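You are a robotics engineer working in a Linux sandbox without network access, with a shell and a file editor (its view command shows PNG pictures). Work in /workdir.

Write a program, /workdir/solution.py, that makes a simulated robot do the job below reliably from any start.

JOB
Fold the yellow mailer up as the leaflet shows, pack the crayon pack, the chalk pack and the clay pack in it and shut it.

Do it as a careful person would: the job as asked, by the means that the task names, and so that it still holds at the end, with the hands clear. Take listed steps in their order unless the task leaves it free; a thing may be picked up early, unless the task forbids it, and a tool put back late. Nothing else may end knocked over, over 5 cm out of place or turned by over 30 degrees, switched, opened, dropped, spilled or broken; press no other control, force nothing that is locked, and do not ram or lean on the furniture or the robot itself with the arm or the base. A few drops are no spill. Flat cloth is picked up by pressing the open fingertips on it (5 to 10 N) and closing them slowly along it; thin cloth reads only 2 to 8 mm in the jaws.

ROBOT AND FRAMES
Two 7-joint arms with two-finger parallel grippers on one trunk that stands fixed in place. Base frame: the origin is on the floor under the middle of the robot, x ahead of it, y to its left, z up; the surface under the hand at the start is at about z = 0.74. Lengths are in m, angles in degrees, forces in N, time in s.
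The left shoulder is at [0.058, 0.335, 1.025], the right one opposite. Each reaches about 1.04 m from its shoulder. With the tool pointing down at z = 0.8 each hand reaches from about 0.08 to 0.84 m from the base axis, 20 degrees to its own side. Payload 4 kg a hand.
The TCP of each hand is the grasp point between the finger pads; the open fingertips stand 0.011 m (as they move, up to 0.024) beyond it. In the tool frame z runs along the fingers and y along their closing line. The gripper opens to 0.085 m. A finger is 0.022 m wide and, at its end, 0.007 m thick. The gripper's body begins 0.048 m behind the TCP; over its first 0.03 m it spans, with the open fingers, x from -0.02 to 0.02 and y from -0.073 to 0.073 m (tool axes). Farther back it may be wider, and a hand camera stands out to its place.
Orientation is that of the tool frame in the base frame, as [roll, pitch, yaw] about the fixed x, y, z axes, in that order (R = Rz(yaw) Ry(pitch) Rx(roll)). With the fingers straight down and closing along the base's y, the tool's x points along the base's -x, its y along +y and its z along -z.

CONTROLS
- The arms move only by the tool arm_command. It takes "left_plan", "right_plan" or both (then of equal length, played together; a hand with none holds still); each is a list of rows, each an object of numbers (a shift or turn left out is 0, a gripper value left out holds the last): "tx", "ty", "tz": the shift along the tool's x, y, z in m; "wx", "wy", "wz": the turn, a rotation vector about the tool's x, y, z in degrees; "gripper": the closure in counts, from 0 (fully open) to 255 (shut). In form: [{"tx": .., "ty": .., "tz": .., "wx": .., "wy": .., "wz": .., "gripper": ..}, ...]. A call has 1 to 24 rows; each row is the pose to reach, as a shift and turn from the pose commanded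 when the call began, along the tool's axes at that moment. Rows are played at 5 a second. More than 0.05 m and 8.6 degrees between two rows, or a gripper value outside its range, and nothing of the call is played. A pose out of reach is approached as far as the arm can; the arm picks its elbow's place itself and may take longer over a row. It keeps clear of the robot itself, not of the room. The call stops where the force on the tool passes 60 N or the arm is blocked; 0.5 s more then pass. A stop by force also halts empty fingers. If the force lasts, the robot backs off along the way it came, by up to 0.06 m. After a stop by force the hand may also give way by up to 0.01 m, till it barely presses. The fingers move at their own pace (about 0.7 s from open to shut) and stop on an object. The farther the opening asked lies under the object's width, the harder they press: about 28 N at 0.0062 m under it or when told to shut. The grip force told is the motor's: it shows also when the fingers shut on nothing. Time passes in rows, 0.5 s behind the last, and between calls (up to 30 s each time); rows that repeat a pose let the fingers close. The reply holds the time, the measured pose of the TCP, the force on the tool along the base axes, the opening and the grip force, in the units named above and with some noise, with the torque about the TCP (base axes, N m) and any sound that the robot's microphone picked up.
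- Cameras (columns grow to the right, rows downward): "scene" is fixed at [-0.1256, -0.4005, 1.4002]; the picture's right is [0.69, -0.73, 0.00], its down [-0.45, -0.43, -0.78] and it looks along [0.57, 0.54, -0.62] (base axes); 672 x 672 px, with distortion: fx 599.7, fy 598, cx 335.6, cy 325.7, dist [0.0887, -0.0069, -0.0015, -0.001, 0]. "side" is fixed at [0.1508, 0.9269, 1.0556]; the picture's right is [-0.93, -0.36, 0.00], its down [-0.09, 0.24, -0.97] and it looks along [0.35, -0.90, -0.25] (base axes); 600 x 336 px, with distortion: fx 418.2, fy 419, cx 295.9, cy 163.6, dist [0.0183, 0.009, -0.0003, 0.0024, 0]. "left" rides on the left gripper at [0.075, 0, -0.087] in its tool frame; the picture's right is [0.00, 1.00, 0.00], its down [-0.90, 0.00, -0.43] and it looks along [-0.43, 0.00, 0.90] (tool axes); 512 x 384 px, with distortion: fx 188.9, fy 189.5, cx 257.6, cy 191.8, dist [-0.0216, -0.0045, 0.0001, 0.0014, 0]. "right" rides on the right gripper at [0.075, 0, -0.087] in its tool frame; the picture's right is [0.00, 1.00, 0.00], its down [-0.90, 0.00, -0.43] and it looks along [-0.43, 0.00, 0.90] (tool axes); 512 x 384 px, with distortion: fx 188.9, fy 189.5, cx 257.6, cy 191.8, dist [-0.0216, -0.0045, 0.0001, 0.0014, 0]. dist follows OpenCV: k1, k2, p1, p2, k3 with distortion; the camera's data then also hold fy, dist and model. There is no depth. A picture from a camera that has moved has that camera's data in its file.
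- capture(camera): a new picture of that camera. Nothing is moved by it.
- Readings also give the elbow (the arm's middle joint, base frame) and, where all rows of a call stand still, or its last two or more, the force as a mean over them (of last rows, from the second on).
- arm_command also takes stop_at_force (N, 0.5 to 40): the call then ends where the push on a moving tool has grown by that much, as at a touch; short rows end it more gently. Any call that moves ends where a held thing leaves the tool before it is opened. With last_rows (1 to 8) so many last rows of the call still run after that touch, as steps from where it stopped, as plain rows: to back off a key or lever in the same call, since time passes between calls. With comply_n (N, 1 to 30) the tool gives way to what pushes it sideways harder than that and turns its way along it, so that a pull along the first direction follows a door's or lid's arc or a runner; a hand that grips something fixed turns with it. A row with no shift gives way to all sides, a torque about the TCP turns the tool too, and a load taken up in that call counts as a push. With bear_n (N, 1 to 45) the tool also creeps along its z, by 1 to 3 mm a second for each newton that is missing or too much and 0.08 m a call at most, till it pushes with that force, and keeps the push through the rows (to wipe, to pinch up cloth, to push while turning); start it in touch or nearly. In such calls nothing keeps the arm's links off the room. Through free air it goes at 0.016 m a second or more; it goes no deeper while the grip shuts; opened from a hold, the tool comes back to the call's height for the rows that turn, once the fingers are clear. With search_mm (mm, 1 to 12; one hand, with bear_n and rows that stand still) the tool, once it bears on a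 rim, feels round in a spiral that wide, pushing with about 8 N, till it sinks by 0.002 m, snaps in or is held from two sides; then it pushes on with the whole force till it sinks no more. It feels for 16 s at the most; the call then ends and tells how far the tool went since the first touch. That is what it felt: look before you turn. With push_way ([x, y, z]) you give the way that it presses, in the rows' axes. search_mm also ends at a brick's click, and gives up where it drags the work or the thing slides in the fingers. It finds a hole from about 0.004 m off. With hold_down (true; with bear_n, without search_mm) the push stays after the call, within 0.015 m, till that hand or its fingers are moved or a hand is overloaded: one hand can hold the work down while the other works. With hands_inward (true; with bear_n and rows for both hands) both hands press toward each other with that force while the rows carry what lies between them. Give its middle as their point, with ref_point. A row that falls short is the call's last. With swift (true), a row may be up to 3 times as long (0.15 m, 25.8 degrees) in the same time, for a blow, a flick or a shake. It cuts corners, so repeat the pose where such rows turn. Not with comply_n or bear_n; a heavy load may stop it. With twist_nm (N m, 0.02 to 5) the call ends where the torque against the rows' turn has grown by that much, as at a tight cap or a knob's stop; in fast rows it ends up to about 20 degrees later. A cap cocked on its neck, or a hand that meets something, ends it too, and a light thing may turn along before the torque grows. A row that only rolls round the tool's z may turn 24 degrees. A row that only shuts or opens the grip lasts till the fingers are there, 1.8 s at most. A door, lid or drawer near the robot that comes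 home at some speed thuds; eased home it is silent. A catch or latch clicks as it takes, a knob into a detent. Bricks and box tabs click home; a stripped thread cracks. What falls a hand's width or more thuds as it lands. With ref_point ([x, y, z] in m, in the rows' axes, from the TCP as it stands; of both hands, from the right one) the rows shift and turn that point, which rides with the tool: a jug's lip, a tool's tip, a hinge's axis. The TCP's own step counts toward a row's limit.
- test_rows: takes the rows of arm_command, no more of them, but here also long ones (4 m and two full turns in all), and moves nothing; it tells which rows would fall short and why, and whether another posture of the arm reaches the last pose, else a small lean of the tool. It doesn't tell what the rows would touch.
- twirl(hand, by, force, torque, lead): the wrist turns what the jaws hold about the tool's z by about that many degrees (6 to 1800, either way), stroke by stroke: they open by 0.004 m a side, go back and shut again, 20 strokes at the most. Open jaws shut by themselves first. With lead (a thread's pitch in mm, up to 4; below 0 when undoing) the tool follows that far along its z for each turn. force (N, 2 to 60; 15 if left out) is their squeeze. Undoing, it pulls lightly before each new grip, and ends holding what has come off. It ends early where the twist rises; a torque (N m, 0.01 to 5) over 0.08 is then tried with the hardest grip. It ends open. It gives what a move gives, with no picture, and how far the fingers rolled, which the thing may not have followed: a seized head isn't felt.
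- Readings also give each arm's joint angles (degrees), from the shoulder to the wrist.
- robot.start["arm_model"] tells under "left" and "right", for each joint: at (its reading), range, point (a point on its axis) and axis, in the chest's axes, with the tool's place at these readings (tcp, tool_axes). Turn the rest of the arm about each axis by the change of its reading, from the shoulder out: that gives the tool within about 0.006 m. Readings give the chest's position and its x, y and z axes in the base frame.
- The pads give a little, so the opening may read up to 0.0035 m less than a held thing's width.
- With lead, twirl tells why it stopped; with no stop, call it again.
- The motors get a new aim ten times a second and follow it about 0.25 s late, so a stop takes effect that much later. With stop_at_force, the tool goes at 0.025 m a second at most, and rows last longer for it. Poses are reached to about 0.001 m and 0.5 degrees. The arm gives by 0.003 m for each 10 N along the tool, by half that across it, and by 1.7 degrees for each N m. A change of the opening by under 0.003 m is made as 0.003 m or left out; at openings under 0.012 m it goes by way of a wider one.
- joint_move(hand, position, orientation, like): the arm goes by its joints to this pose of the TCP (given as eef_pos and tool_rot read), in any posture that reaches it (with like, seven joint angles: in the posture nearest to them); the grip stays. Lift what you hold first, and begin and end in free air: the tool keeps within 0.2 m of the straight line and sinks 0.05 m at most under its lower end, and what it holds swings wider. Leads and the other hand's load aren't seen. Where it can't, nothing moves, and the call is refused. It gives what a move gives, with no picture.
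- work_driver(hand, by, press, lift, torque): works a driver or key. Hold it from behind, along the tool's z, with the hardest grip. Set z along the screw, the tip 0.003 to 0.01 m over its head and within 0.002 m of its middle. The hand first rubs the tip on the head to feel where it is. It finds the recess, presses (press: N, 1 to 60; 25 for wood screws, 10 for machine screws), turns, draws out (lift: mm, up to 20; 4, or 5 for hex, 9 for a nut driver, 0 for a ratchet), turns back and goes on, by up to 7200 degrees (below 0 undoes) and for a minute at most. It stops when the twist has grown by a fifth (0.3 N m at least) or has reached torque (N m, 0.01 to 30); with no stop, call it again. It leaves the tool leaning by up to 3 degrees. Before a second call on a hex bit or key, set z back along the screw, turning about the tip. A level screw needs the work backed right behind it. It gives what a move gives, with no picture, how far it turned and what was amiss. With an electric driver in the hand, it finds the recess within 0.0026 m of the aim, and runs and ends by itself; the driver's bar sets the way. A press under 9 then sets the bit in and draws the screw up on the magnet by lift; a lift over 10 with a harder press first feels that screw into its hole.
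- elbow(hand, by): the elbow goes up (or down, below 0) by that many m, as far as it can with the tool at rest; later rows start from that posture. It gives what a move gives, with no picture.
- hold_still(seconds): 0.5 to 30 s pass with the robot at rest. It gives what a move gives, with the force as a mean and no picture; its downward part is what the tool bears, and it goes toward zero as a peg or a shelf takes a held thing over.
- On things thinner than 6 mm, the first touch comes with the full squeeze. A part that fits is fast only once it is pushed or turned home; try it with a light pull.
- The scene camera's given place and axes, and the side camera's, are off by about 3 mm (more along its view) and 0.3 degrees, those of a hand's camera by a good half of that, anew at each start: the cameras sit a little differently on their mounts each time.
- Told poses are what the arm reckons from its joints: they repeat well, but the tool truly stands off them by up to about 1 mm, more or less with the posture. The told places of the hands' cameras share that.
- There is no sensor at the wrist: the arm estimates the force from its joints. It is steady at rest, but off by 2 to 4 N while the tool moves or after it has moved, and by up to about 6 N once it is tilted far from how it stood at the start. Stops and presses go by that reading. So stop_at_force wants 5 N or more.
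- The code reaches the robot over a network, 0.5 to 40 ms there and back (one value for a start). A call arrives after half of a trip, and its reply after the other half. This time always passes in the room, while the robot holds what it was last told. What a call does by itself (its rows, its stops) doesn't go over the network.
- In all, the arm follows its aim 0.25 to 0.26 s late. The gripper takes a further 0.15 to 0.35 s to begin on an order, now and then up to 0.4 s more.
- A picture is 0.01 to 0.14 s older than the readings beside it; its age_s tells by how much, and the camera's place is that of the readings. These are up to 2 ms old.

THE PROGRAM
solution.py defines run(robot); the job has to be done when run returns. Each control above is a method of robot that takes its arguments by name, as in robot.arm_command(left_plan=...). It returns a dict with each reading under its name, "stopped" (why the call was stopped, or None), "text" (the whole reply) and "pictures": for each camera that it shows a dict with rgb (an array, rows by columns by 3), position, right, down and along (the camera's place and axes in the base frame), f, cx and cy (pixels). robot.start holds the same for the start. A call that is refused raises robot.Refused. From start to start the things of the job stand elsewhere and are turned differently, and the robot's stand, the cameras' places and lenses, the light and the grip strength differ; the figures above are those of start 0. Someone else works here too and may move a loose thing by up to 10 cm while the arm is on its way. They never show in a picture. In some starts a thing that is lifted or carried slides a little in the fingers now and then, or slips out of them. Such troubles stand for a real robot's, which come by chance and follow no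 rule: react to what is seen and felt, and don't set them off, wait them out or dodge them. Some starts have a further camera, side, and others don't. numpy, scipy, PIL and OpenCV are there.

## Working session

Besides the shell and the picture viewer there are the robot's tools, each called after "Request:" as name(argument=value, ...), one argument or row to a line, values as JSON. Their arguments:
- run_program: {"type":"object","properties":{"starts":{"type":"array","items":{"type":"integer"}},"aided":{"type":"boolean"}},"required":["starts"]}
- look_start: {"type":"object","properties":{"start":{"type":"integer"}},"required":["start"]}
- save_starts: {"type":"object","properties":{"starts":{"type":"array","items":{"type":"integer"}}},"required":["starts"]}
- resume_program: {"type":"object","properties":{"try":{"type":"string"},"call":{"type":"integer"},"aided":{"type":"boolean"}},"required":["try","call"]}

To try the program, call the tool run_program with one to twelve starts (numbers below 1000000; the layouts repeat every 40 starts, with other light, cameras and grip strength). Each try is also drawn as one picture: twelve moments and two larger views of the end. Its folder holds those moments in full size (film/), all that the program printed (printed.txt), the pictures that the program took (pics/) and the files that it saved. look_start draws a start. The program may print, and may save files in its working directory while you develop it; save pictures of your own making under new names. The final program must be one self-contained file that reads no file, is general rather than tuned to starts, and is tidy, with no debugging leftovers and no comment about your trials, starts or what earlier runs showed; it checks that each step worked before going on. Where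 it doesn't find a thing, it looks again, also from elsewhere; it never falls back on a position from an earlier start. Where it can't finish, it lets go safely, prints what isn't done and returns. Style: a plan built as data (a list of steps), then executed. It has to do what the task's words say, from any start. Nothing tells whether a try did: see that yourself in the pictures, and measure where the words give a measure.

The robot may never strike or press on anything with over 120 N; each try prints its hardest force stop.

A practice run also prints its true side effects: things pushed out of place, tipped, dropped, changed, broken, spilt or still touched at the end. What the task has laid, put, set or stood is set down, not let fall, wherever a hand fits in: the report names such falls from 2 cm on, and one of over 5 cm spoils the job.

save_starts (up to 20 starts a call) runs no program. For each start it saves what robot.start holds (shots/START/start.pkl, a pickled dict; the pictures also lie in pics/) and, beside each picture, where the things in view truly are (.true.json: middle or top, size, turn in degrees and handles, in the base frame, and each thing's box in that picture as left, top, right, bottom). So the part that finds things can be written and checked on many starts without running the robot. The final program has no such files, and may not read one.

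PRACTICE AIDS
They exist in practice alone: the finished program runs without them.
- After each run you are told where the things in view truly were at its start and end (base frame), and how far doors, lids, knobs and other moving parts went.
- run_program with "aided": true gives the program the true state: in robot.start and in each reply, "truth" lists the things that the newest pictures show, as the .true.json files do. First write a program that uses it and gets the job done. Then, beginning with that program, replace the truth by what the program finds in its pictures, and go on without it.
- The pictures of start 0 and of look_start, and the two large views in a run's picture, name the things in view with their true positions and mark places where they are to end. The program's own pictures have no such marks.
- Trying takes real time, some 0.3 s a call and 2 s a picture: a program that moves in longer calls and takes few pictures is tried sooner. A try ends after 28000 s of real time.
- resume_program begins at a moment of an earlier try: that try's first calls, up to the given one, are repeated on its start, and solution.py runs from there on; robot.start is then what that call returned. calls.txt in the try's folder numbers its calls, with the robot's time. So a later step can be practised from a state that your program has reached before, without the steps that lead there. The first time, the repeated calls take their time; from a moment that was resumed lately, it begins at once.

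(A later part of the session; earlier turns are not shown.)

```bash
cd /workdir && cat src/50_cell.py src/60_flat.py
```

```text
# ---------------------------------------------------------------- the work place

UPRIGHT = lean()
WORK_YAW = -95.0
MOST_LAG = 30.0  # an arm that stays much farther behind its aim counts as blocked


def within_reach(s, pose):
    """The pose, drawn toward the shoulder on side s if the wrist would stand too far from it."""
    wrist = pose.place - 312 * pose.axes[:, 2] - (58, -s * 335, 1025)
    excess = np.hypot(*wrist[:2]) - np.sqrt(715 ** 2 - wrist[2] ** 2)
    return pose._replace(place=pose.place - max(excess, 0) * unit(wrist * (1, 1, 0)))


class Cell(Arms):
    """The robot, with what it knows of the table and the mailer."""

    def __init__(self, robot):
        super().__init__(robot)
        self.mounts = {hand: np.zeros(6) for hand in HANDS}
        self.mailer = self.table = self.berth = self.contents = None
        self.pictures, self.attempt = [], 0

    @property
    def box(self):
        return self.mailer.frame

    @property
    def fold(self):
        return self.mailer.fold

    def felt(self, hand):
        """The force on a hand, along the mailer's axes."""
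        return self.force(hand) @ self.box.axes

    def capture(self, hand):
        return Picture(hand, self.call("capture", camera=hand)["pictures"][hand], self.mounts[hand])

    def hover(self, frame, v, z, spin=0):
        """Both hands side by side over a frame, above all that can stand there."""
        self.move_both({hand: [within_reach(s, frame.tip([s * 150, v, z], lean(spin=-s * spin)))]
                        for s, hand in SIDE.items()})

    def park(self, shift=0):
        flat = self.fold["back wall"] < 45
        self.hover(Frame(self.box.x, self.box.y, WORK_YAW), (70 if flat else -25) + shift, 260 if flat else 290)
        if any(np.linalg.norm(self.measured(hand).place - self.aim[hand].place) > 3 for hand in HANDS):
            self.adopt_poses()

    def look(self, likely):
        """Measure the mailer anew; likely names the creases that may have changed, and their likely angles."""
        self.mailer, self.contents = self.mailer.changed(likely), None
        for shift in (0, -60, 40):
            self.park(shift)
            self.pictures = [self.capture(hand) for hand in HANDS]
            mailer, quality = track(self.mailer, self.pictures, likely)
            if quality > 0.55:
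                self.mailer = mailer
                return
        raise Trouble("the mailer can't be made out")

    def inside(self, point):
        u, v, _ = self.box.to_local(point)
        return abs(u) < 86 and abs(v) < 48

    def base_at(self, point):
        """How far over the table a pack lies at a point: in the mailer, on the tray or on the table itself."""
        return 2 * HALF_CARD if self.inside(point) else 5.0 if self.table.gap(point[None])[0] < 0 else 0.0

    def find(self, name, pictures):
        return find_packs(name, pictures, self.base_at)

    def hold(self, hand, spot, axes, force, above, brace=0 * Z):
        """Press the card on the table with shut fingertips. Returns the way back up."""
        box, push, point = self.box, brace - force * Z, vec(*spot, 3.5)
        self.move(hand, box.low([*spot, above], axes), box.low(point + 4 * Z, axes))
        unloaded, deeper = self.felt(hand), give(axes, push)
        self.move(hand, box.low(point, axes), *[box.low(point + deeper, axes)] * 2, step=8)
        for _ in range(3):
            exerted = unloaded - self.felt(hand)
            if np.linalg.norm(push - exerted) < 5 or exerted[2] > -4:
                break
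            more = np.clip(push[2] / exerted[2], 0.7, min(1.8, MOST_LAG / np.linalg.norm(deeper)))
            deeper = more * deeper + give(axes, (push - more * exerted) * (1, 1, 0))
            self.move(hand, *[box.low(point + deeper, axes)] * 2, step=8)
        if self.felt(hand)[2] - unloaded[2] < force / 2 or self.fingertips(hand)[2] > TABLE + 14:
            raise Trouble(f"the {hand} hand doesn't hold the card down")
        return [box.low(point, axes), box.low(point + 8 * Z, axes)]

    def hold_floor(self, s, worker, v=-8, tilt=11):
        """The hand on side s goes to the pose worker while the other holds the mailer's floor down.
        Returns the holder's way out."""
        box, axes = self.box, lean(-6 * s, -tilt)
        above = box.low([-28 * s, v - 24, 130], axes)
        self.move_both({SIDE[-s]: [above], SIDE[s]: [worker]})
        return self.hold(SIDE[-s], (-28 * s, v), axes, 36, 60) + [above]

    def let_go(self):
        """Take the hands out of the work one by one, whatever they were doing."""
        for hand in sorted(HANDS, key=lambda hand: np.linalg.norm(self.force(hand))):
            here = self.measured(hand)
            loose = here._replace(opening=min(here.opening + 10, FULL_OPENING) * (here.opening > 1.5))
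            back = loose._replace(place=here.place - 30 * here.axes[:, 2])
            high = back._replace(place=vec(*back.place[:2], max(back.place[2], TABLE + 250)))
            for way in ([loose] * 4, [back], [high]):
                try:
                    self.move(hand, *way, step=20)
                except Trouble as trouble:
                    print("While letting go:", trouble)


# ---------------------------------------------------------------- finding and placing the blank

def take_posture(cell):
    """Elbows up and out: the posture from which all later paths can be reached."""
    cell.take_posture("left", (480, 300, 1030), [-24, 30, -58, 85, 25, 80, 147])
    cell.take_posture("right", (480, -200, 1030), [-16, 28, -50, 80, 21, 82, 146])


def survey(cell):
    """Find the flat blank, correct the cameras' mounts on it by looking from two sides, and map the table."""
    slack = np.pad(vec(10, 10, 5), (0, len(NAMES) - 1))
    pictures = []
    for x, y in ((450, 180), (380, 180), (480, 330), (480, 0)):
        cell.hover(Frame(x, y, -90), 0, 270)
        pictures += [cell.capture(hand) for hand in HANDS]
        guess = search_pose(Mailer([x - 40, y, -90, *slack[3:]]), pictures[-2:], 280, 180)
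        blank, quality = fit(guess, pictures[-2:], slack)
        if quality > 0.6:
            break
    else:
        raise Trouble("no flat yellow blank is to be seen")
    over = Frame(blank.frame.x, blank.frame.y, WORK_YAW)
    for spin in (0, 179):
        cell.hover(over, 80, 260, spin)
        pictures += [cell.capture(hand) for hand in HANDS]
    cell.hover(over, 80, 260)
    blank, quality = fit(blank, pictures, slack, mount_slack=2.0)
    if quality < 0.8:
        raise Trouble("the pictures of the blank don't agree")
    cell.mailer, cell.table = blank, TableMap(pictures)
    cell.mounts = {picture.hand: picture.mount for picture in pictures}


SIDE_ROOM = [(s * u, v, 0) for s in SIDE for u, v in ((222, -50), (222, 50), (262, -30), (262, 20), (140, 100))]
FLAT_ROOM = SIDE_ROOM + [(-65, 260, 0), (65, 260, 0), (-138, 185, 0), (138, 185, 0)]
TUCK_ROOM = FLAT_ROOM + [(-30, 290, 0), (5, 290, 0)]
BOX_ROOM = [(s * 135, v, 0) for s in SIDE for v in (-60, 0, 60, 130)]
Berth = namedtuple("Berth", "room front low high")
# room: points that must be free; front: the least way from the floor's middle to the table's edge;
# low, high: the corners of the area in which both arms reach well.
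FOR_CREASING = Berth(TUCK_ROOM, 90, (375, 190), (450, 240))
FOR_FRONT = Berth(FLAT_ROOM, 131, (395, 190), (520, 240))
FOR_BACK = Berth(TUCK_ROOM, 70, (380, 190), (450, 240))
FOR_SIDES = Berth(SIDE_ROOM, 70, (430, 195), (470, 240))
FOR_PACKING = Berth(BOX_ROOM, 70, (450, 110), (485, 150))


def berth_cost(cell, berth, places, yaw, spare):
    points = Frame(0, 0, yaw).to_base(berth.room)[:, :2] + places[:, None]
    lack = np.maximum(spare - cell.table.gap(points), 0).max(1)
    lack += np.maximum(cell.table.edge + berth.front + spare - places[:, 0], 0)
    outside = places - np.clip(places, np.add(berth.low, spare), np.subtract(berth.high, spare))
    return lack + 0.2 * np.linalg.norm(outside, axis=1)


def best_place(cell, berth):
    places = np.mgrid[300:600:2, 100:400:2].reshape(2, -1).T
    middle = np.add(berth.low, berth.high) / 2
    return places[(berth_cost(cell, berth, places, WORK_YAW, spare=8)
                   + 0.01 * np.linalg.norm(places - middle, axis=1)).argmin()]


def lies_in(cell, berth, leeway=1):
    box = cell.box
    here, there = (berth_cost(cell, berth, np.array([place]), yaw, spare=0)[0]
                   for place, yaw in (((box.x, box.y), box.yaw), (best_place(cell, berth), WORK_YAW)))
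    return here < there + 2 * leeway and abs(wrap(box.yaw - WORK_YAW)) < 2 + leeway


def drag(cell, berth):
    """Press on the card with both hands and slide it to its berth. The card lags behind the fingers,
    so they go a little farther."""
    if cell.fold["back wall"] < 45:
        grips = {"left": ((-60, 170), UPRIGHT), "right": ((125, 0), UPRIGHT)}
    elif cell.fold["left outer wall"] < 10 and cell.fold["right outer wall"] < 10:
        grips = {hand: ((s * 130, -12), lean(s * 18, -3)) for s, hand in SIDE.items()}
    else:
        return shift_box(cell, berth)

    def at(frame, z):
        return {hand: frame.low([*spot, z], axes) for hand, (spot, axes) in grips.items()}

    def lead_hands(*stations, step=40):
        cell.move_both({hand: [station[hand] for station in stations] for hand in HANDS}, step)

    start = cell.mailer.state[:3]
    way = np.append(best_place(cell, berth) - start[:2], wrap(WORK_YAW - start[2]))
    shares = np.linspace(0, 1, int(max(np.linalg.norm(way[:2]) / 10, abs(way[2]) / 3.3)) + 3)
    frames = [Frame(*start + share * way * (1.15, 1.15, 1.2)) for share in shares]
    lead_hands(at(frames[0], 130), at(frames[0], 10))
    lead_hands(at(frames[0], -1.6), step=6)
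    lead_hands(*[at(frame, -1.6) for frame in frames[1:]])
    lead_hands(at(frames[-1], 10), step=8)
    lead_hands(at(frames[-1], 130))
    cell.mailer = cell.mailer.moved(*start + way)


def shift_box(cell, berth):
    """Take the standing box by its front wall and slide it to its berth."""
    start, goal, wall = cell.box, Frame(*best_place(cell, berth), WORK_YAW), cell.fold["front wall"]
    axes = lean(0, min(wall, 90) - 90, -90)

    def at(frame, radius, opening):
        return frame.tip(vec(32, -49, HALF_CARD) + radius * raised(-V, min(wall, 90)), axes, opening)

    cell.move("left", start.tip([-260, -25, 290], UPRIGHT))
    cell.move("right", start.tip([110, -40, 270], axes, 26), at(start, 130, 26), at(start, 75, 26))
    cell.move("right", at(start, 42, 26), *[at(start, 42, 0)] * 6, step=12)
    cell.move("right", *[at(goal, 42, 0)] * 2, step=10)
    cell.mailer = cell.mailer.moved(goal.x, goal.y, goal.yaw)
    cell.move("right", *[at(goal, 42, 26)] * 5, at(goal, 75, 26), step=12)
    cell.move("right", at(goal, 130, 26), goal.tip([110, -40, 270], axes))


# ---------------------------------------------------------------- creasing flat flaps

def lift_edge(cell, hand, hinge, out, length, spot, holder_axes, push, angle):
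    """No finger fits under a flat flap. So one hand holds the card down at spot, while the other pushes
    on the flap's cut edge and takes it up by friction, till the crease keeps a bend."""
    box, holder, hinge = cell.box, "left" if hand == "right" else "right", vec(*hinge, 0)
    half = 11 if out[1] else 7

    def edge_at(point):
        return box.tip(point + half * out, UPRIGHT)

    def pressure(bend):
        return (cell.felt(hand) - unloaded) @ raised(out, bend)

    edge, above = hinge + length * out, box.low([*spot, 60], holder_axes)
    cell.move_both({hand: [edge_at(edge + 8 * out + 60 * Z)], holder: [above]})
    cell.move(hand, edge_at(edge + 8 * out + 10 * Z))
    release = cell.hold(holder, spot, holder_axes, min(46, 2 * push), 10)
    unloaded, held = cell.felt(hand), cell.aim[holder]
    braced = held._replace(place=held.place + box.axes @ give(holder_axes, 0.55 * push * out))
    cell.move(hand, edge_at(edge + 8 * out - 1.5 * Z), edge_at(edge - 2 * Z), step=6)
    aim = edge + give(UPRIGHT, -push * out) - (3 + 6 * max(0, out[1])) * Z
    cell.move_both({hand: [edge_at(aim)], holder: [braced]}, step=4)
    for _ in range(3):
        if pressure(0) > push - 2:
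            break
        aim -= give(UPRIGHT, min(6, push - pressure(0)) * out)
        cell.move(hand, edge_at(aim))
    bend, kept = 0, True
    for _ in range(12):
        stride, more = min(6 if bend < 16 else 12, angle - bend), np.clip(0.6 * (push - pressure(bend)), -4, 4)
        way = []
        for to in np.linspace(bend, bend + stride, int(np.ceil(stride / 3)) + 1)[1:]:
            swing = raised(out, to) - raised(out, bend)
            way.append(aim + length * swing + give(UPRIGHT, -push * swing - more * raised(out, to)))
        cell.move(hand, *map(edge_at, way))
        aim, edge = way[-1], box.to_local(cell.fingertips(hand)) - half * out
        bend = max(0, np.degrees(np.arctan2(edge[2], (edge - hinge) @ out)))
        kept = pressure(bend) > push / 3
        if bend > angle - 3 or not kept:
            break
    cell.move_both({hand: [edge_at(edge)], holder: [held]}, step=6)
    beyond = hinge + (length + 14) * out
    cell.move(hand, edge_at(edge + 8 * out - 3 * Z), edge_at(beyond + (edge[2] + (-6 if kept else 2)) * Z),
              edge_at(beyond + 70 * Z), step=20)
    cell.move(holder, *release, above)


def lift_side(cell, s):
    lift_edge(cell, SIDE[s], (s * 156, 0), s * U, 60.7, (s * 132, 0), lean(-s * 30), 16 + cell.attempt, 50)


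def lift_tuck(cell):
    lift_edge(cell, "left", (-12, 202.5), V, 54, (10, 180), lean(38), 25 + cell.attempt, 50)


def lift_front(cell):
    lift_edge(cell, "right", (24, -49), -V, 58.5, (20, 2), lean(-24, 28), 29 + cell.attempt, 44)


# ---------------------------------------------------------------- front wall, back wall and ears

def fold_front(cell):
    """Slip under the creased front wall, raise it and push it far over the floor."""
    box, holder_axes, axes = cell.box, lean(-22, 28), lean(20, -8)

    def at(angle, radius, dz=0):
        return box.tip(vec(40, -49, HALF_CARD + dz) + radius * raised(-V, angle) - lead(axes, V - 0.5 * Z), axes)

    cell.move_both({"left": [box.low([12, 2, 60], holder_axes)], "right": [box.low([40, -135, 70], axes)]})
    release = cell.hold("left", (12, 2), holder_axes, 40, 10, brace=-4 * V)
    cell.move("right", at(17, 72, -13))
    cell.move("right", at(17, 62, -13), at(17, 52, -13), at(24, 52, -14), at(31, 52, -15), at(40, 53, -16),
              at(50, 53, -16), at(60, 54, -15), at(70, 54, -13), at(80, 55, -11), step=10)
    cell.move("right", *[at(angle, 47) for angle in (90, 100, 110, 120, 130, 140, 148, 155, 160, 160)])
    cell.move("right", *[at(angle, 47) for angle in range(150, 55, -10)], at(60, 70, 30))
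    cell.move("left", *release, box.low([12, 2, 90], holder_axes))


def fold_back(cell):
    """Raise back wall, lid and tuck flap as one lever by the flap's edge, in two strokes, so that the
    lid's crease isn't bent; then push the wall itself far over the floor."""
    box, holder_axes, tilted = cell.box, lean(35), lean(0, 18)

    def at(angle, radius, dz=0, dv=0, axes=UPRIGHT):
        return box.tip(vec(55, 49 + dv, dz) + radius * raised(V, angle) - 11 * axes[:, 0], axes)

    cell.move_both({"left": [box.tip([-60, 200, 200], UPRIGHT)], "right": [box.low([138, 2, 40], holder_axes)]})
    release = cell.hold("right", (138, 2), holder_axes, 35, 40)
    cell.move("left", at(4.5, 216, 100), at(4.5, 216, 10))
    cell.move("left", at(4.5, 214, -15), at(4.5, 202, -15), *[at(a, 201, -15) for a in (8, 12, 16, 20)], step=8)
    cell.move("left", *[at(a, 201, -15) for a in range(24, 57, 4)])
    cell.move("left", *[at(a, 201, -15) for a in range(50, 25, -6)], at(22, 215, -15), at(22, 228, -15))
    cell.move("left", at(21, 215, -68, 8.5), at(21, 201, -68, 8.5), step=15)
    cell.move("left", *[at(a, 201, -68 + (a - 21) * 0.08, 8.5) for a in np.linspace(21, 85, 15)[1:]])
    cell.move("left", *[at(a, 138) for a in range(85, 128, 7)])
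    cell.move("left", at(126, 110), at(126, 80, axes=tilted), at(126, 52, axes=tilted), step=15)
    cell.move("left", *[at(a, 52, axes=tilted) for a in (138, 138, 147, 147, 153, 153, 153)], step=5)
    cell.move("left", *[at(a, 52, axes=tilted) for a in range(145, 119, -8)], at(110, 70, axes=tilted),
              *[at(a, 105, axes=tilted) for a in range(100, 59, -8)], step=20)
    cell.move("right", *release, box.low([170, 0, 120], UPRIGHT))
    cell.move("left", box.low([0, 150, 270], UPRIGHT))


def fold_ear(cell, s, wall):
    """Sweep an ear round its hinge till it nearly meets its wall."""
    box, hand, back = cell.box, SIDE[s], wall == "back"
    out, upright = (V if back else -V), cell.fold[f"{wall} wall"]
    hinge, inward = s * 90 * U + 49 * out + HALF_CARD * Z + 15 * raised(out, upright), raised(out, upright + 90)
    # How the wrist leans outward and back as the ear's angle grows.
    angles, outward, backward = zip(*([(0, 50, 12), (35, 48, 2), (70, 38, -12), (110, 30, -16), (170, 26, -18)]
                                      if back else [(0, 28, -15), (90, 28, -5), (170, 26, 0)]))

    def at(angle, radius=36, dz=0, deeper=0):
        along, push = s * cos(angle) * U + sin(angle) * inward, -s * sin(angle) * U + cos(angle) * inward
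        spin = np.interp(angle, [35, 110], [12, 0]) if back and s < 0 else 0
        axes = lean(s * np.interp(angle, angles, outward), np.interp(angle, angles, backward), spin)
        point = hinge + radius * along - push * (thickness(axes, push) + HALF_CARD - deeper)
        return box.tip([*point[:2], np.interp(angle, [0, 90, 180], [16, 19, 16]) + dz], axes)

    release = cell.hold_floor(s, box.low([s * 170, -70, 130], lean(s * 25)), v=0, tilt=10)
    if back:
        cell.move(hand, at(-10, 80, 90, -12), at(-10, 70, 15, -14), at(-10, 38, 0, -14))
    else:
        cell.move(hand, at(-10, 35, 90, -48), at(-10, 35, 0, -44), at(-10, 35, 0, -12))
    cell.move(hand, *[at(a, deeper=np.interp(a, [0, 120, 180], [0, 2, 4])) for a in [*range(-10, 181, 10), 180, 180]])
    cell.move(hand, *[at(a) for a in range(165, 69, -15)], at(70, 40, 10, -4), at(70, 70, 90, -4))
    cell.move(SIDE[-s], *release)
```

```bash
cd /workdir && cat src/70_sides.py src/75_pack.py
```

```text
# ---------------------------------------------------------------- the side walls

def side_hold(cell, s):
    return cell.hold_floor(s, cell.box.low([s * 190, -50, 150], lean(s * 20)))


def raise_walls(cell):
    """Folding the ears has drawn the front and back walls outward; push both up again."""
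    box, axes = cell.box, lean(20)

    def lead_finger(*points, step=40):
        cell.move("right", *[box.tip(point, axes) for point in points], step=step)

    release = side_hold(cell, 1)
    lead_finger((100, -120, 110), (68, -115, 38))
    lead_finger((68, -57, 38), step=15)
    lead_finger((68, -78, 38), step=4)
    lead_finger((68, -90, 100), (190, -50, 170), (215, 60, 170), (205, 160, 130), (122, 160, 98))
    lead_finger((122, 100, 98), (122, 55, 108), step=20)
    lead_finger((122, 100, 104), step=8)
    lead_finger((215, 100, 140), (215, 0, 150))
    cell.move("left", *release)


def roll_side(cell, s):
    """Raise a side and roll its inner wall over the ears; on the way back, crease its narrow top."""
    box, hand, out = cell.box, SIDE[s], s * U
    hinge = vec(s * 93.4, -12, HALF_CARD)

    def at(u, z, tilt=32):
        return box.tip([s * u, -12, z], lean(s * tilt, -6))

    def behind_flap(outer, flap, radius, tilt=32):
        axes, push = lean(s * tilt, -6), raised(out, flap + 90)
        point = hinge + 66 * raised(out, outer) + radius * raised(out, flap)
        return box.tip(point - push * (thickness(axes, push) + HALF_CARD), axes)

    def on_top(outer, top, inner, tilt, deeper=3):
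        flap = outer + top + inner
        point = hinge + 59.1 * raised(out, outer) + 6.7 * raised(out, outer + top) + 8 * raised(out, flap)
        point += (HALF_CARD - deeper) * raised(out, flap - 90) + 7 * raised(out, 180 - tilt)
        return box.tip(point, lean(s * tilt, -6))

    release = side_hold(cell, s)
    cell.move(hand, at(240, 60), at(236, 6))
    cell.move(hand, at(222, 6), at(218, 9), at(214, 14), at(209, 19), at(200, 21), at(185, 22),
              behind_flap(2, 81, 17), step=12)
    cell.move(hand, *[behind_flap(*stage) for stage in ((10, 90, 16), (20, 100, 16), (32, 112, 15), (45, 125, 15),
                                                        (60, 140, 16), (75, 155, 17), (86, 166, 18, 26))], step=12)
    cell.move(hand, at(77, 68, 20), at(75, 62, 18), at(74, 56, 18), step=4)
    cell.move(hand, on_top(88, 80, 34, 20), on_top(75, 88, 24, 24), on_top(60, 100, 12, 28, 4),
              on_top(48, 112, 2, 32, 6), *[on_top(38, 124, -8, 35, 8)] * 3, step=5)
    cell.move(hand, on_top(42, 80, 10, 35, 0), on_top(42, 60, 20, 35, -8), at(170, 110, 35), step=8)
    cell.move(SIDE[-s], *release)


def pinch_ears(cell, s):
    """Take both ears of a side by their tips and draw them down, which stands the front and back walls
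    upright. The hand keeps its hold."""
    box, hand = cell.box, SIDE[s]

    def at(z, opening=0.3):
        return box.tip([s * 90, 0.5, z], lean(0, -10), opening)

    def height():
        return cell.fingertips(hand)[2] - TABLE

    cell.move(hand, at(130, 22), at(65, 22))
    cell.move(hand, at(21, 22), step=20)
    cell.move(hand, *[at(21)] * 7)
    walls = (cell.fold["front wall"] + cell.fold["back wall"]) / 2
    goal, z = height() - (86 - walls) / 1.15, 17
    for _ in range(8):
        if height() - goal < 0.8 or cell.felt(hand)[2] > 48:
            break
        z -= np.clip(height() - goal, 1.5, 5)
        cell.move(hand, at(z), step=2)
    return [at(height() - 1), *[at(height() - 1, 20)] * 5, at(70, 20), at(130, 20)]


def lock_side(cell, s):
    """Close the rolled side over the ears between the jaws, slide its tab into the floor's slot and
    press its top flat. The first side needs the walls held upright from the other."""
    box, hand, out = cell.box, SIDE[s], s * U

    def astride(outer, radius, tilt, width, opening=None, back=0):
        axes = lean(s * tilt, -6)
        point = vec(s * 93.4, -12, HALF_CARD) + radius * raised(out, outer) + HALF_CARD * raised(out, outer - 90)
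        point += width / 2 * raised(out, 180 - tilt) - back * axes[:, 2]
        return box.tip(point, axes, width if opening is None else opening, width)

    def on_wall(z, opening):
        return astride(90, z, 0, 9.5, opening)

    def on_top(z):
        return box.tip([s * 89.5, -12, z], lean(0, -6))

    if cell.fold[f"{SIDE[-s]} outer wall"] < 80:
        release = pinch_ears(cell, -s)
    else:
        release = side_hold(cell, s)
    clicks = cell.clicks
    cell.move(hand, astride(30, 58, 55, 52, back=60))
    cell.move(hand, astride(30, 56, 55, 52), step=12)
    cell.move(hand, astride(50, 52, 48, 50), astride(70, 48, 40, 46), astride(88, 42, 30, 40), step=12)
    cell.move(hand, astride(90, 34, 20, 38), astride(90, 24, 10, 36), astride(90, 13, 2, 35), step=8)
    for width in (26, 20, 15, 11):
        cell.move(hand, *[astride(90, 13, 0, width)] * 3)
    cell.move(hand, *[on_wall(13, 6)] * 4)
    cell.move(hand, on_wall(1, 6), step=3)
    if cell.clicks == clicks:
        cell.move(hand, *[on_wall(1, 3)] * 3, on_wall(-11, 3), step=3)
    cell.move(hand, on_wall(11, 6), *[on_wall(11, 20)] * 4, step=5)
    cell.move(hand, on_wall(80, 20), *[on_wall(76, 0)] * 4, step=20)
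    for z in (49, 46):
        cell.move(hand, on_top(64), *[on_top(z)] * 2, step=5)
        cell.move(hand, on_top(70), step=6)
        if cell.clicks > clicks:
            break
    cell.move(hand, on_top(130))
    cell.move(SIDE[-s], *release, step=20)


# ---------------------------------------------------------------- packing

CARRYING = lean(0, -22)
GRIP, GRIP_HEIGHT, TOUCH = 38, 5.5, 10
SIDE_PLACE = 49


def over_pack(frame, u, z, opening, v=0):
    return frame.low([u, v + 3, z], CARRYING, opening, width=0)


def grip_height(cell):
    return cell.fingertips("right")[2] + lead(CARRYING, -Z)[2] - TABLE


def holds_pack(cell):
    return GRIP + 1.5 < cell.opening("right") < PACK_WIDTH + 4


def contents(cell):
    """Where along u each pack in the mailer lies, seen from right above it."""
    if cell.contents is None:
        cell.move_both({"left": [cell.box.tip([-220, -25, 290], UPRIGHT)], "right": [cell.box.tip([0, -30, 170], UPRIGHT)]})
        cell.contents = packs_inside(cell.box, cell.capture("right"))
        cell.move("right", cell.box.tip([110, -40, 270], UPRIGHT))
    return cell.contents


def search_pack(cell, name):
    """A pack outside the mailer, in the newest pictures or else in new ones from other places."""
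    def candidates(pictures):
        return [pack for pack in cell.find(name, pictures) if not cell.inside(pack.frame.origin)]

    packs = candidates(cell.pictures)
    for u, v in ((300, 20), (300, -100), (300, 120), (460, 20), (120, -130)):
        if any(pack.misfit < 3.5 for pack in packs):
            break
        cell.move("right", within_reach(1, cell.box.tip([u, v, 290], UPRIGHT)))
        packs += candidates([cell.capture("right")])
    if not packs:
        raise Trouble(f"the {name} is nowhere to be seen")
    return min(packs, key=lambda pack: pack.misfit)


def pick_pack(cell, name):
    """Come down on a pack in stages, looking again at each, and lift it. Returns where it lay."""
    pack, stages = search_pack(cell, name), [130, 30]
    for _ in range(8):
        # Of the two ways round, the one that the right wrist can turn to.
        frame = Frame(pack.frame.x, pack.frame.y, (pack.frame.yaw + 260) % 180 - 260)
        if not stages:
            break
        cell.move("right", over_pack(frame, 0, pack.base + stages.pop(0), 62))
        seen = cell.find(name, [cell.capture("right")])
        if seen and np.linalg.norm(seen[0].frame.origin - frame.origin) < 12:
            pack = seen[0]
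        else:
            cell.move("right", over_pack(frame, 0, 230, 62))
            cell.pictures, stages = [cell.capture("right")], [130, 30]
            pack = search_pack(cell, name)
    z = pack.base + GRIP_HEIGHT
    cell.move("right", over_pack(frame, 0, pack.base + 24, 62))
    cell.move("right", over_pack(frame, 0, z, 62), step=6, stop_at_force=TOUCH)
    if grip_height(cell) > z + 4:
        raise Trouble(f"the fingers don't get down beside the {name}")
    cell.move("right", *[over_pack(frame, 0, z, GRIP)] * 4)
    cell.move("right", over_pack(frame, 0, z + 14, GRIP), step=7)
    if not holds_pack(cell):
        raise Trouble(f"the {name} isn't between the jaws")
    return frame


def set_down(cell, frame, u, z, v=0):
    """Lower the pack till the fingers are at a height or it touches, and let it go."""
    cell.move("right", over_pack(frame, u, z, GRIP, v), step=6, stop_at_force=TOUCH)
    z = max(z, grip_height(cell))
    if z > 40:
        raise Trouble("the pack has met something on its way down")
    cell.carrying = False
    cell.move("right", *[over_pack(frame, u, z, 48, v)] * 3)
    cell.move("right", over_pack(frame, u, z + 22, 48, v), step=12)


def lay_in(cell, name, others):
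    """The first two packs are set down near the middle, where the jaws have room; the last is let go
    just above the floor, between the others."""
    box = cell.box
    if len(others) < 2:
        u, z = -21 * np.sign(others[0]) if others else -21, 2 * HALF_CARD + GRIP_HEIGHT + 0.5
    else:
        u, z = np.clip(np.mean(others), -10, 10), 2 * HALF_CARD + PACK_HEIGHT + 0.7
    cell.move("right", over_pack(box, u / 2, 85, GRIP, -70))
    picture = cell.capture("right")
    patches = colour_patches(picture, name)
    if not (patches and holds_pack(cell)):
        raise Trouble(f"the {name} has slipped out")
    unslid = PACK_CORNERS + (u / 2, -70, 85 - GRIP_HEIGHT)
    slid, _ = fit_corners(picture, patches[0], lambda slid: box.to_base(unslid + (0, *slid)), [0, 0])
    v = -np.clip(slid[0], -10, 10)
    cell.move("right", over_pack(box, u / 2, 80, GRIP, v))
    cell.move("right", over_pack(box, u / 2, 50, GRIP, v), over_pack(box, u, 30, GRIP, v), step=6, stop_at_force=TOUCH)
    set_down(cell, box, u, z, v)
    cell.move("right", over_pack(box, 0, 75, 48), over_pack(box, 0, 110, 48, -50))


def put_pack(cell, name):
    """Carry a pack into the mailer; one that can't get in goes back to where it lay."""
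    others = list(contents(cell).values())
    frame = pick_pack(cell, name)
    cell.carrying = True
    try:
        cell.move("right", over_pack(frame, 0, 90, GRIP), over_pack(cell.box, 170, 90, GRIP, -70))
        lay_in(cell, name, others)
    except Trouble:
        if cell.carrying and holds_pack(cell):
            here = cell.aim["right"]
            cell.move("right", here._replace(place=vec(*here.place[:2], TABLE + 125)),
                      over_pack(cell.box, 170, 100, GRIP, -70), over_pack(frame, 0, 100, GRIP), over_pack(frame, 0, 35, GRIP))
            set_down(cell, frame, 0, cell.base_at(frame.origin) + GRIP_HEIGHT)
        raise
    finally:
        cell.carrying = False


def own_side(cell, name):
    """The side on which a pack lies, seen from the other packs or else from the middle."""
    places = contents(cell)
    others = [u for other, u in places.items() if other != name]
    return 1 if places.get(name, 0) > np.mean(others or [0]) else -1


def lies_aside(cell, name):
    return own_side(cell, name) * contents(cell).get(name, 0) > SIDE_PLACE - 4.5


def push_aside(cell, name):
    """Push a pack toward its side, but not so far that the lid's wing would come down on it."""
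    box, s = cell.box, own_side(cell, name)
    start, end = contents(cell).get(name, 21 * s) - 35 * s, (SIDE_PLACE - 34) * s
    cell.move("right", over_pack(box, 0, 130, 0, -30), over_pack(box, start / 2, 75, 0), over_pack(box, start, 28, 0, 4))
    cell.move("right", over_pack(box, start, 6, 0, 4), step=6, stop_at_force=TOUCH)
    if grip_height(cell) > 11:
        raise Trouble(f"the fingers don't get down beside the {name}")
    cell.move("right", *[over_pack(box, end, 6, 0, 4)] * 2, over_pack(box, end - 14 * s, 8, 0, 4), step=10)
    cell.move("right", over_pack(box, 0, 75, 0), over_pack(box, 0, 110, 0, -50))
```

```bash
cd /workdir && cat src/80_lid.py src/90_plan.py dev/aid.py; cat tools/b.sh tools/s.py tools/r.py
```

```text
# ---------------------------------------------------------------- wings, tuck flap and lid

LID_HINGE, LID_LENGTH = vec(0, 49, 60.4), 94.5


def forward(angle):
    """The upward direction, tipped toward the front wall."""
    return raised(-V, 90 - angle)


def lid_angle(cell):
    return cell.fold["back wall"] + cell.fold["lid"] - 90


def on_flap(lid, flap, radius):
    return LID_HINGE + LID_LENGTH * forward(lid) + radius * forward(lid + flap)


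def fold_wing(cell, s):
    """Sweep a wing of the standing lid round its hinge; the lid gives way a little meanwhile."""
    box, hand, rest = cell.box, SIDE[s], lid_angle(cell)

    def at(angle, radius=38, dz=0, deeper=0, load=1):
        lid = rest + load * np.interp(angle, [0, 15, 90, 165, 180], [0, 9, 0, -10, -13])
        inward = forward(lid + 90)
        along, push = s * cos(angle) * U + sin(angle) * inward, -s * sin(angle) * U + cos(angle) * inward
        axes = lean(s * np.interp(angle, [0, 90, 170], [26, 30, 22]), np.interp(angle, [0, 90, 170], [0, -12, -25]))
        point = LID_HINGE + s * 82 * U + 48 * forward(lid) + radius * along + dz * Z
        return box.tip(point - push * (thickness(axes, push) + HALF_CARD - deeper), axes)

    release = side_hold(cell, s)
    cell.move(hand, at(0, 130, 40, -5), at(0, 110, 20, -22), at(0, 38, 0, -16))
    cell.move(hand, *[at(a, deeper=np.interp(a, [0, 120, 180], [2, 3, 4])) for a in [*range(0, 181, 10), 180, 180]])
    cell.move(hand, *[at(a, load=(a - 75) / 105) for a in range(168, 71, -12)], at(72, 70, 20, -6, load=0))
    cell.move(SIDE[-s], *release)


def fold_tuck(cell):
    """Press on the edge of the tuck flap, along the lid, till the flap has buckled past square."""
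    box, rest, start = cell.box, lid_angle(cell), cell.fold["tuck flap"]

    def at(flap, force=0, lid=13, back=0):
        axes = lean(0, -np.interp(flap, [20, 60, 110], [5, 14, 32]))
        return box.tip(on_flap(lid, flap, 54) - back * axes[:, 2] - 0.5 * force * forward(lid), axes)

    cell.move("left", box.tip([-220, -20, 250], UPRIGHT))
    cell.move("right", box.tip([30, -20, 280], UPRIGHT), at(start, lid=rest, back=50), at(start, lid=rest, back=8))
    cell.move("right", at(start, lid=rest), at(start, 8, rest + 1), at(start, 14, rest + 6), step=4)
    cell.move("right", *[at(flap, min(22, 6.5 / sin(flap)), np.interp(flap, [start, start + 12], [rest + 6, 13]))
                         for flap in [*np.linspace(start, 110, 19)[1:], 110, 110]])
    cell.move("right", *[at(flap, lid=(flap - 45) / 5) for flap in range(100, 44, -11)], at(45, lid=0, back=30),
              box.tip([30, -20, 280], UPRIGHT))


def shut_lid(cell):
    """Squeeze lid and tuck flap into a V between the jaws, carry them down till the flap is behind the
    front wall, let the flap go and press the lid home."""
    box, rest, start = cell.box, lid_angle(cell), cell.fold["tuck flap"]
    bite, folded = 30, 122
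    narrow = 2 * bite * cos(folded / 2) + 2 * HALF_CARD * sin(folded / 2)

    def jaws(point, tilt, width, deeper):
        # Leaning back, the arm reaches only if it also leans to its own side.
        aside = np.interp(tilt, [-10, 20], [0, 16])
        point = point + (deeper - 11 * sin(aside)) * lean(0, tilt)[:, 2] + 29 * sin(aside) * U
        return box.tip(point, turn(U, -tilt) @ lean(aside, 0, -90), width)

    def by_flap(lid, flap, tilt, width, deeper):
        point = on_flap(lid, flap, bite) - HALF_CARD * forward(lid + flap + 90) + width / 2 * forward(-90 - tilt)
        return jaws(point, tilt, width, deeper)

    def by_lid(lid, tilt, width, deeper=2.5):
        point = LID_HINGE + (LID_LENGTH - bite) * forward(lid) - HALF_CARD * forward(lid + 90)
        return jaws(point - width / 2 * forward(-90 - tilt), tilt, width, deeper)

    def on_lid(z):
        return box.tip([0, -32, z], lean(0, -8, -90))

    cell.move("left", box.tip([-260, -60, 250], UPRIGHT))
    cell.move("right", box.tip([150, -25, 270], lean(0, 0, -90)))
    if rest < 62:
        grasp = np.clip(rest, 10, 44)
        tilt = 90 - folded / 2 - grasp
        cell.move("right", by_flap(rest, start, min(tilt, 6), 66, -50))
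        cell.move("right", by_flap(rest, start, tilt, 66, -6), step=20)
        cell.move("right", *[by_flap(rest + (grasp - rest) * k, start + (folded - start) * k, tilt,
                                     66 + (narrow - 66) * k ** 2, 2.5 * k) for k in [*np.linspace(0, 1, 11), 1]], step=20)
        for first, last in ((grasp, 45), (45, 56), (56, 66)):
            cell.move("right", *[by_lid(lid, 90 - folded / 2 - lid, narrow) for lid in np.arange(last, first, -3.5)[::-1]],
                      step=20)
        cell.move("right", *[by_lid(66, -36, width) for width in (38, 44, 50, 56, 56, 56)], step=20)
        cell.move("right", *[by_lid(lid, -36, 56) for lid in (70, 74, 78, 82, 86, 88, 88)], step=20)
        cell.move("right", *[by_lid(lid, -36, 56, 0) for lid in range(84, 63, -4)], by_lid(64, -36, 56, -60), step=20)
    cell.move("right", on_lid(140), on_lid(110))
    cell.move("right", on_lid(64), *[on_lid(50)] * 3, on_lid(62), step=5)
    cell.move("right", on_lid(130))


# ---------------------------------------------------------------- the plan

Step = namedtuple("Step", "name act arguments likely check")
# act(cell, *arguments) does the step; likely holds the angles at which creases should then rest;
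# check(cell) tells from the newest look whether the step is done.


def placing(name, berth):
    return Step(name, drag, (berth,), {}, lambda cell: lies_in(cell, berth))


def folding(name, act, arguments, goals, also=None):
    """goals gives each crease its least, likely and greatest angle; also, other creases that move."""
    likely = {**(also or {}), **{crease: angles[1] for crease, angles in goals.items()}}
    return Step(name, act, arguments, likely,
                lambda cell: all(low <= cell.fold[crease] <= high for crease, (low, _, high) in goals.items()))


def packing(name):
    return Step(f"pack the {name}", put_pack, (name,), {}, lambda cell: name in contents(cell))


def pushing(name):
    return Step(f"push the {name} aside", push_aside, (name,), {}, lambda cell: lies_aside(cell, name))


PLAN = [
    placing("lay the blank straight", FOR_CREASING),
    *[folding(f"crease the {side} inner wall", lift_side, (s,), {f"{side} inner wall": (13, 20, 60)})
      for s, side in SIDE.items()],
    folding("crease the tuck flap", lift_tuck, (), {"tuck flap": (13, 19, 60)}),
    placing("bring the front wall onto the table", FOR_FRONT),
    folding("crease the front wall", lift_front, (), {"front wall": (11, 17, 60)}),
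    folding("fold the front wall up", fold_front, (), {"front wall": (68, 78, 100)}),
    placing("bring the tuck flap within reach", FOR_BACK),
    folding("fold the back wall up", fold_back, (), {"back wall": (68, 78, 100)}, {"lid": 0, "tuck flap": 22}),
    placing("bring the sides within reach", FOR_SIDES),
    *[folding(f"fold the {side} {wall} ear in", fold_ear, (s, wall), {f"{side} {wall} ear": (78, 90, 110)},
              {f"{wall} wall": 68}) for s, side in SIDE.items() for wall in ("front", "back")],
    folding("push the walls upright", raise_walls, (), {"front wall": (72, 76, 92), "back wall": (72, 76, 92)}),
    *[step for s, side in SIDE.items() for step in (
        folding(f"roll the {side} side over", roll_side, (s,), {f"{side} outer wall": (24, 36, 96)},
                {f"{side} wall top": 56, f"{side} inner wall": 25}),
        folding(f"lock the {side} side", lock_side, (s,), {f"{side} outer wall": (84, 90, 96)},
                {f"{side} wall top": 93, f"{side} inner wall": 86, "front wall": 88, "back wall": 88}))],
    placing("bring the box near the packs", FOR_PACKING),
    *[folding(f"fold the {side} wing in", fold_wing, (s,), {f"{side} lid wing": (80, 90, 110)}, {"lid": 0})
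      for s, side in SIDE.items()],
    packing("crayon pack"),
    pushing("crayon pack"),
    packing("chalk pack"),
    pushing("chalk pack"),
    packing("clay pack"),
    folding("fold the tuck flap", fold_tuck, (), {"tuck flap": (48, 58, 90)}, {"lid": 0}),
    Step("shut the lid", shut_lid, (), {"lid": 91, "tuck flap": 88}, lambda cell: lid_angle(cell) > 86),
]
ATTEMPTS = 4


def carry_out(cell, step):
    """Do a step and look whether it worked; try again where it didn't."""
    if step.act is drag:
        cell.berth, = step.arguments
    for attempt in range(ATTEMPTS):
        if step.check(cell):
            return
        if step.act is not drag and not lies_in(cell, cell.berth, leeway=4 if attempt < 2 else 1):
            carry_out(cell, placing("bring the mailer back", cell.berth))
        cell.attempt = attempt
        try:
            step.act(cell, *step.arguments)
        except Trouble as trouble:
            print(f"Trouble with '{step.name}': {trouble}")
            cell.let_go()
        cell.look(step.likely)
    if not step.check(cell):
        raise Trouble(f"'{step.name}' didn't work in {ATTEMPTS} attempts")


def run(robot):
    cell, steps = Cell(robot), list(PLAN)
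    try:
        take_posture(cell)
        survey(cell)
        cell.look({})
        while steps:
            carry_out(cell, steps[0])
            print("Done:", steps.pop(0).name)
    except Trouble as trouble:
        cell.let_go()
        print(f"Stopped: {trouble}. Not done: {'; '.join(step.name for step in steps)}.")


# ================= PRACTICE ADD-ON (never in the final file) =================
import pickle, time, traceback, zlib, base64
np.set_printoptions(precision=1, suppress=True, linewidth=200)
AID = globals().get('AID', 'truth')   # 'truth': control by truth, 'vision': only log, 'sim': surrogate
TRUTH, LOG, TRACE, NOW = {}, [], [], dict(step='start')
SHORT = {n: ''.join(w[0] for w in n.split()) for n in NAMES[1:]}
SHORT.update({'lid': 'lid', 'tuck flap': 'tuck'})
_call, _look, _capture, _carry, _init = Arms.call, Cell.look, Cell.capture, carry_out, Arms.__init__
CLOCK = [0]
def absorb(rep):
    CLOCK[0] += 1
    tr = rep.get('truth')
    if tr:
        for t in (tr['things'] if isinstance(tr, dict) else tr): TRUTH[t['name']] = dict(t, at=CLOCK[0], n=len(LOG))
def init(self, robot): _init(self, robot); self.calls = globals().get('FIRST_CALL', 0); absorb(robot.start)
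def call(self, control, **a):
    r = _call(self, control, **a); absorb(r); self.calls += 1
    if r.get('stopped') or 'click' in r.get('text', '') or 'thud' in r.get('text', '') or 'out of reach' in r.get('text', ''):
        print(f"   [{self.calls}]", ' | '.join(l[:150] for l in r.get('text', '').split('\n') if any(k in l for k in ('stopped', 'heard', 'out of reach'))))
    if control != 'capture':
        TRACE.append(dict(n=self.calls, step=NOW['step'], who=[f.name for f in traceback.extract_stack()[-7:-1]], time=r.get('time'), text=r.get('text'), box=getattr(self, 'mailer', None) and self.mailer.state, hands=[h for h in HANDS if h + '_plan' in a], rows={h: a[h + '_plan'][-1] for h in HANDS if h + '_plan' in a},
            aim={h: tuple(self.aim[h]) for h in HANDS}, pose={h: tuple(self.measured(h)) for h in HANDS}, force={h: self.force(h) for h in HANDS}, q={h: self.reading[h + '_joint angles'] for h in HANDS}, elbow={h: self.reading[h + '_elbow'] for h in HANDS}, grip={h: self.reading[h + '_gripper_force'] for h in HANDS} if AID != 'sim' else 0)) if AID != 'sim' else 0
    if control == 'arm_command':
        for h in HANDS: NOW['peak'] = max(NOW.get('peak', 0), np.linalg.norm(self.force(h)))
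    return r
def true_state(cell, since):
    m = TRUTH['yellow mailer']; P = [[0, 0]]; Q = [m['centre'][:2]]
    for k, p in {'back wall': (0, 49), 'front wall': (0, -49), 'right outer wall': (93.4, 0), 'left outer wall': (-93.4, 0)}.items():
        t = TRUTH.get('yellow mailer ' + k)
        if t and t['at'] >= since and 'pivot' in t: P.append(p); Q.append(t['pivot'][:2])
    c = (np.array(Q) * 1000 - np.array(P) @ turn(Z, m['yaw'])[:2, :2].T).mean(0)
    f = [TRUTH['yellow mailer ' + n]['now'] if TRUTH.get('yellow mailer ' + n, {'at': -1})['at'] >= since else np.nan for n in NAMES[1:]]
    return np.array([*c, m['yaw'], *f])
def capture(self, hand):
    p = _capture(self, hand)
    LOG.append(dict(kind='pic', step=NOW['step'], hand=hand, data={**p.data, 'rgb': cv2.imencode('.png', np.asarray(p.data['rgb']))[1]}, mount=p.mount, tcp=tuple(self.measured(hand)), packs={k: TRUTH.get(k) for k in PACK_COLOURS}))
    return p
def look(self, likely):
    before = self.mailer; t0 = CLOCK[0]; prior = before.changed(likely); q = 1; cpu = time.time()
    if AID == 'sim': self.mailer = prior; self.park(); seen = None
    elif AID == 'truth':
        self.mailer = prior; self.contents = None; self.park(); t0 = CLOCK[0]; self.pictures = [self.capture(h) for h in HANDS]; self.call('capture', camera='scene'); seen, q = track(prior, self.pictures, likely)
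    else: _look(self, likely); seen = self.mailer; q = NOW['q']
    true = true_state(self, t0) if 'yellow mailer' in TRUTH else None
    LOG.append(dict(kind='look', step=NOW['step'], before=before.state, likely=dict(likely), true=true, seen=seen and seen.state, calls=self.calls))
    if AID != 'vision':
        s = np.where(np.isfinite(true), true, (seen or prior).state)
        if seen and q > 0.7 and np.abs(seen.state[:3] - true[:3]).max() < 2.5: s[:3] = seen.state[:3]
        self.mailer = Mailer(s)
    s = self.mailer.state; ref = s if true is None else np.where(np.isfinite(true), true, s)
    print(f"[{self.calls} {self.reading['time']:.0f}s F{NOW.pop('peak', 0):.0f}] {NOW['step']}:", ref[:3], ' '.join(f"{SHORT[n]}={a:.0f}" for n, a, b in zip(NAMES[1:], ref[3:], before.state[3:]) if abs(a - b) > 2.5),
          *([f"| q{q:.2f}", (seen.state - true)[:3], ' '.join(f"{SHORT[n]}{d:+.0f}" for n, d in zip(NAMES[1:], (seen.state - true)[3:]) if abs(d) > 4)] if seen and true is not None else []), flush=True)
    if 'e pack' in NOW['step'][6:] or 'k pack' in NOW['step'] or 'n pack' in NOW['step'] or 'y pack' in NOW['step']: print('    packs', *[np.r_[self.box.to_local(1000 * np.array(t['centre'])), wrap(t['yaw'] - self.box.yaw - 90, 180), t['tilt']].round() for t in map(TRUTH.get, PACK_COLOURS) if t])
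    if AID != 'sim': pickle.dump((LOG, self.table and vars(self.table)), open('log.pkl', 'wb')); dump()
def dump(): pickle.dump(TRACE, open('trace.pkl', 'wb'))
def carry_out(cell, step):
    NOW['step'] = step.name
    try: _carry(cell, step)
    except Trouble: raise
    except Exception: print('Stopped BUG', traceback.format_exc()[-900:]); raise
    finally: AID != 'sim' and dump()
Arms.call, Cell.look, Cell.capture, Arms.__init__ = call, look, capture, init
_print = print
def print(*a, **k):
    if a[0] == 'Done:': return
    if AID == 'sim' or str(a[0]).startswith('Stopped'): _print(*a, **k)
    if AID != 'sim':
        with open('log.txt', 'a') as f: _print(*a, file=f)
def resume(robot, first, last=None):
    """Go on from a moment of an earlier try, with the step whose name begins with first."""
    cell = Cell(robot); names = [s.name for s in PLAN]; i = next(k for k, n in enumerate(names) if n.startswith(first)); j = next(k for k, n in enumerate(names) if n.startswith(last)) + 1 if last else None
    f = {}
    for s in PLAN[:i]: f.update(s.likely); cell.berth = s.arguments[0] if s.act is drag else cell.berth
    if 'SAVED' not in globals(): m = TRUTH['yellow mailer']; cell.mailer = Mailer([1000 * m['centre'][0], 1000 * m['centre'][1], m['yaw']] + [0] * 16).changed(f)
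    cell.table = TableMap.__new__(TableMap); cell.table.edge = globals().get('EDGE', 230); cell.table.distance = np.full((290, 380), 99, np.float32); cell.table.distance[:, :int((globals().get('TRAY', -60) + 450) / 3)] = -9
    if 'SAVED' in globals():
        state, mounts, cell.table.edge, distance = pickle.loads(zlib.decompress(base64.b64decode(SAVED)))
        cell.mailer, cell.table.distance = Mailer(state), np.array(distance, np.float32); cell.mounts.update({h: np.array(m) for h, m in mounts.items()})
    try:
        cell.look({})
        for s in PLAN[i:j]: carry_out(cell, s)
    except Trouble as t: cell.let_go(); print('Stopped:', t)
    return cell
if AID == 'sim':
    def survey(cell):
        m = TRUTH['yellow mailer']; cell.mailer = Mailer([1000 * m['centre'][0], 1000 * m['centre'][1], m['yaw']] + [0] * 16)
    def find(self, name, pictures): t = TRUTH[name]; return [Pack(Frame(1000 * t['centre'][0], 1000 * t['centre'][1], t['yaw'] + 90), 5, 0)]
    Cell.find = find; Cell.capture = lambda s, h: None
_contents = contents
def contents(cell):
    new = cell.contents is None; r = _contents(cell)
    if new: print('    in box', {k[:3]: round(v) for k, v in r.items()})
    return r
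_track = track
def track(*a): r = _track(*a); NOW['q'] = r[1]; return r
#!/bin/bash
# tools/b.sh final | truth | vision [extra.py] : build solution.py from src/
cd /workdir
if [ "$1" = final ]; then cat src/*.py > solution.py; else (cat src/*.py; echo "AID='$1'"; cat dev/aid.py $2) > solution.py; fi
python3 -m py_compile solution.py
"""tools/s.py RUN : terse summary: repeats, troubles, pose errors"""
import glob,re,sys
for d in sorted(glob.glob(f'/workdir/runs/{sys.argv[1]}*')):
    out=[]; prev=''; worst=0; last=''
    for l in open(d+'/log.txt').read().split('\n'):
        m=re.match(r'\[(\d+) (\d+)s F(\d+)\] ([^:]*):(.*?)\| q([\d.]+) \[([^\]]*)\](.*)',l)
        if m:
            name=re.sub(r'\b(the|pack|wall|in|up|over) ?','',m[4]).strip(); err=max(abs(float(x)) for x in m[7].split()[:2]); worst=max(worst,err)
            if m[4]==prev or m[4].startswith('bring the mailer'): out.append(f'{m[1]} again {name}')
            if float(m[6])<0.7 or err>3.5: out.append(f'{m[1]} {name} q{m[6]} err{err}')
            prev=m[4]; last=f'{m[1]} {m[2]}s {name} '+' '.join(re.findall(r'lid=\d+|tuck=\d+',m[5]))
        elif l.startswith(('Trouble','While')): out.append(re.sub(r"Trouble with |the |'","",l)[:95])
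        elif l.startswith('Stopped'): out.append(l[:l.find('Not done')][:400])
        elif 'thud' in l: out.append(l.strip()[:40])
        elif l.strip().startswith('packs'): packs=re.sub(r'[. ]+',' ',l.strip()[5:]).replace('[ ','[').replace(' ]',']')
    print('==',d.split('start')[-1],f'end {last} err{worst}',locals().pop('packs','')); out and print('   ','; '.join(out))
"""tools/r.py RUN CALL MODE 'first' ['last'] [extra.py] : build a solution.py that resumes after the look that ended at CALL"""
import sys,os,zlib,base64
exec(open('/workdir/tools/vis.py').read())
L,t=loadlog(sys.argv[1]); n=int(sys.argv[2]); e=next(e for e in L if e['calls']==n)
s=np.where(np.isfinite(e['true']),e['true'],e['seen']) if e['true'] is not None else e['seen']
m={p['hand']:list(map(float,p['mount'])) for p in e['pics']}
blob=base64.b64encode(zlib.compress(pickle.dumps((list(map(float,s)),m,float(t['edge']),np.clip(t['distance'],-120,120).astype(int).tolist())),9)).decode()
a=sys.argv[4:]; extra=open(a.pop()).read() if a[-1].endswith('.py') else ''
open('/workdir/v/resume.py','w').write(f"FIRST_CALL={n}\nSAVED='{blob}'\ndef run(robot): resume(robot,{','.join(map(repr,a))})\n"+extra)
os.system(f'/workdir/tools/b.sh {sys.argv[3]} v/resume.py')
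```

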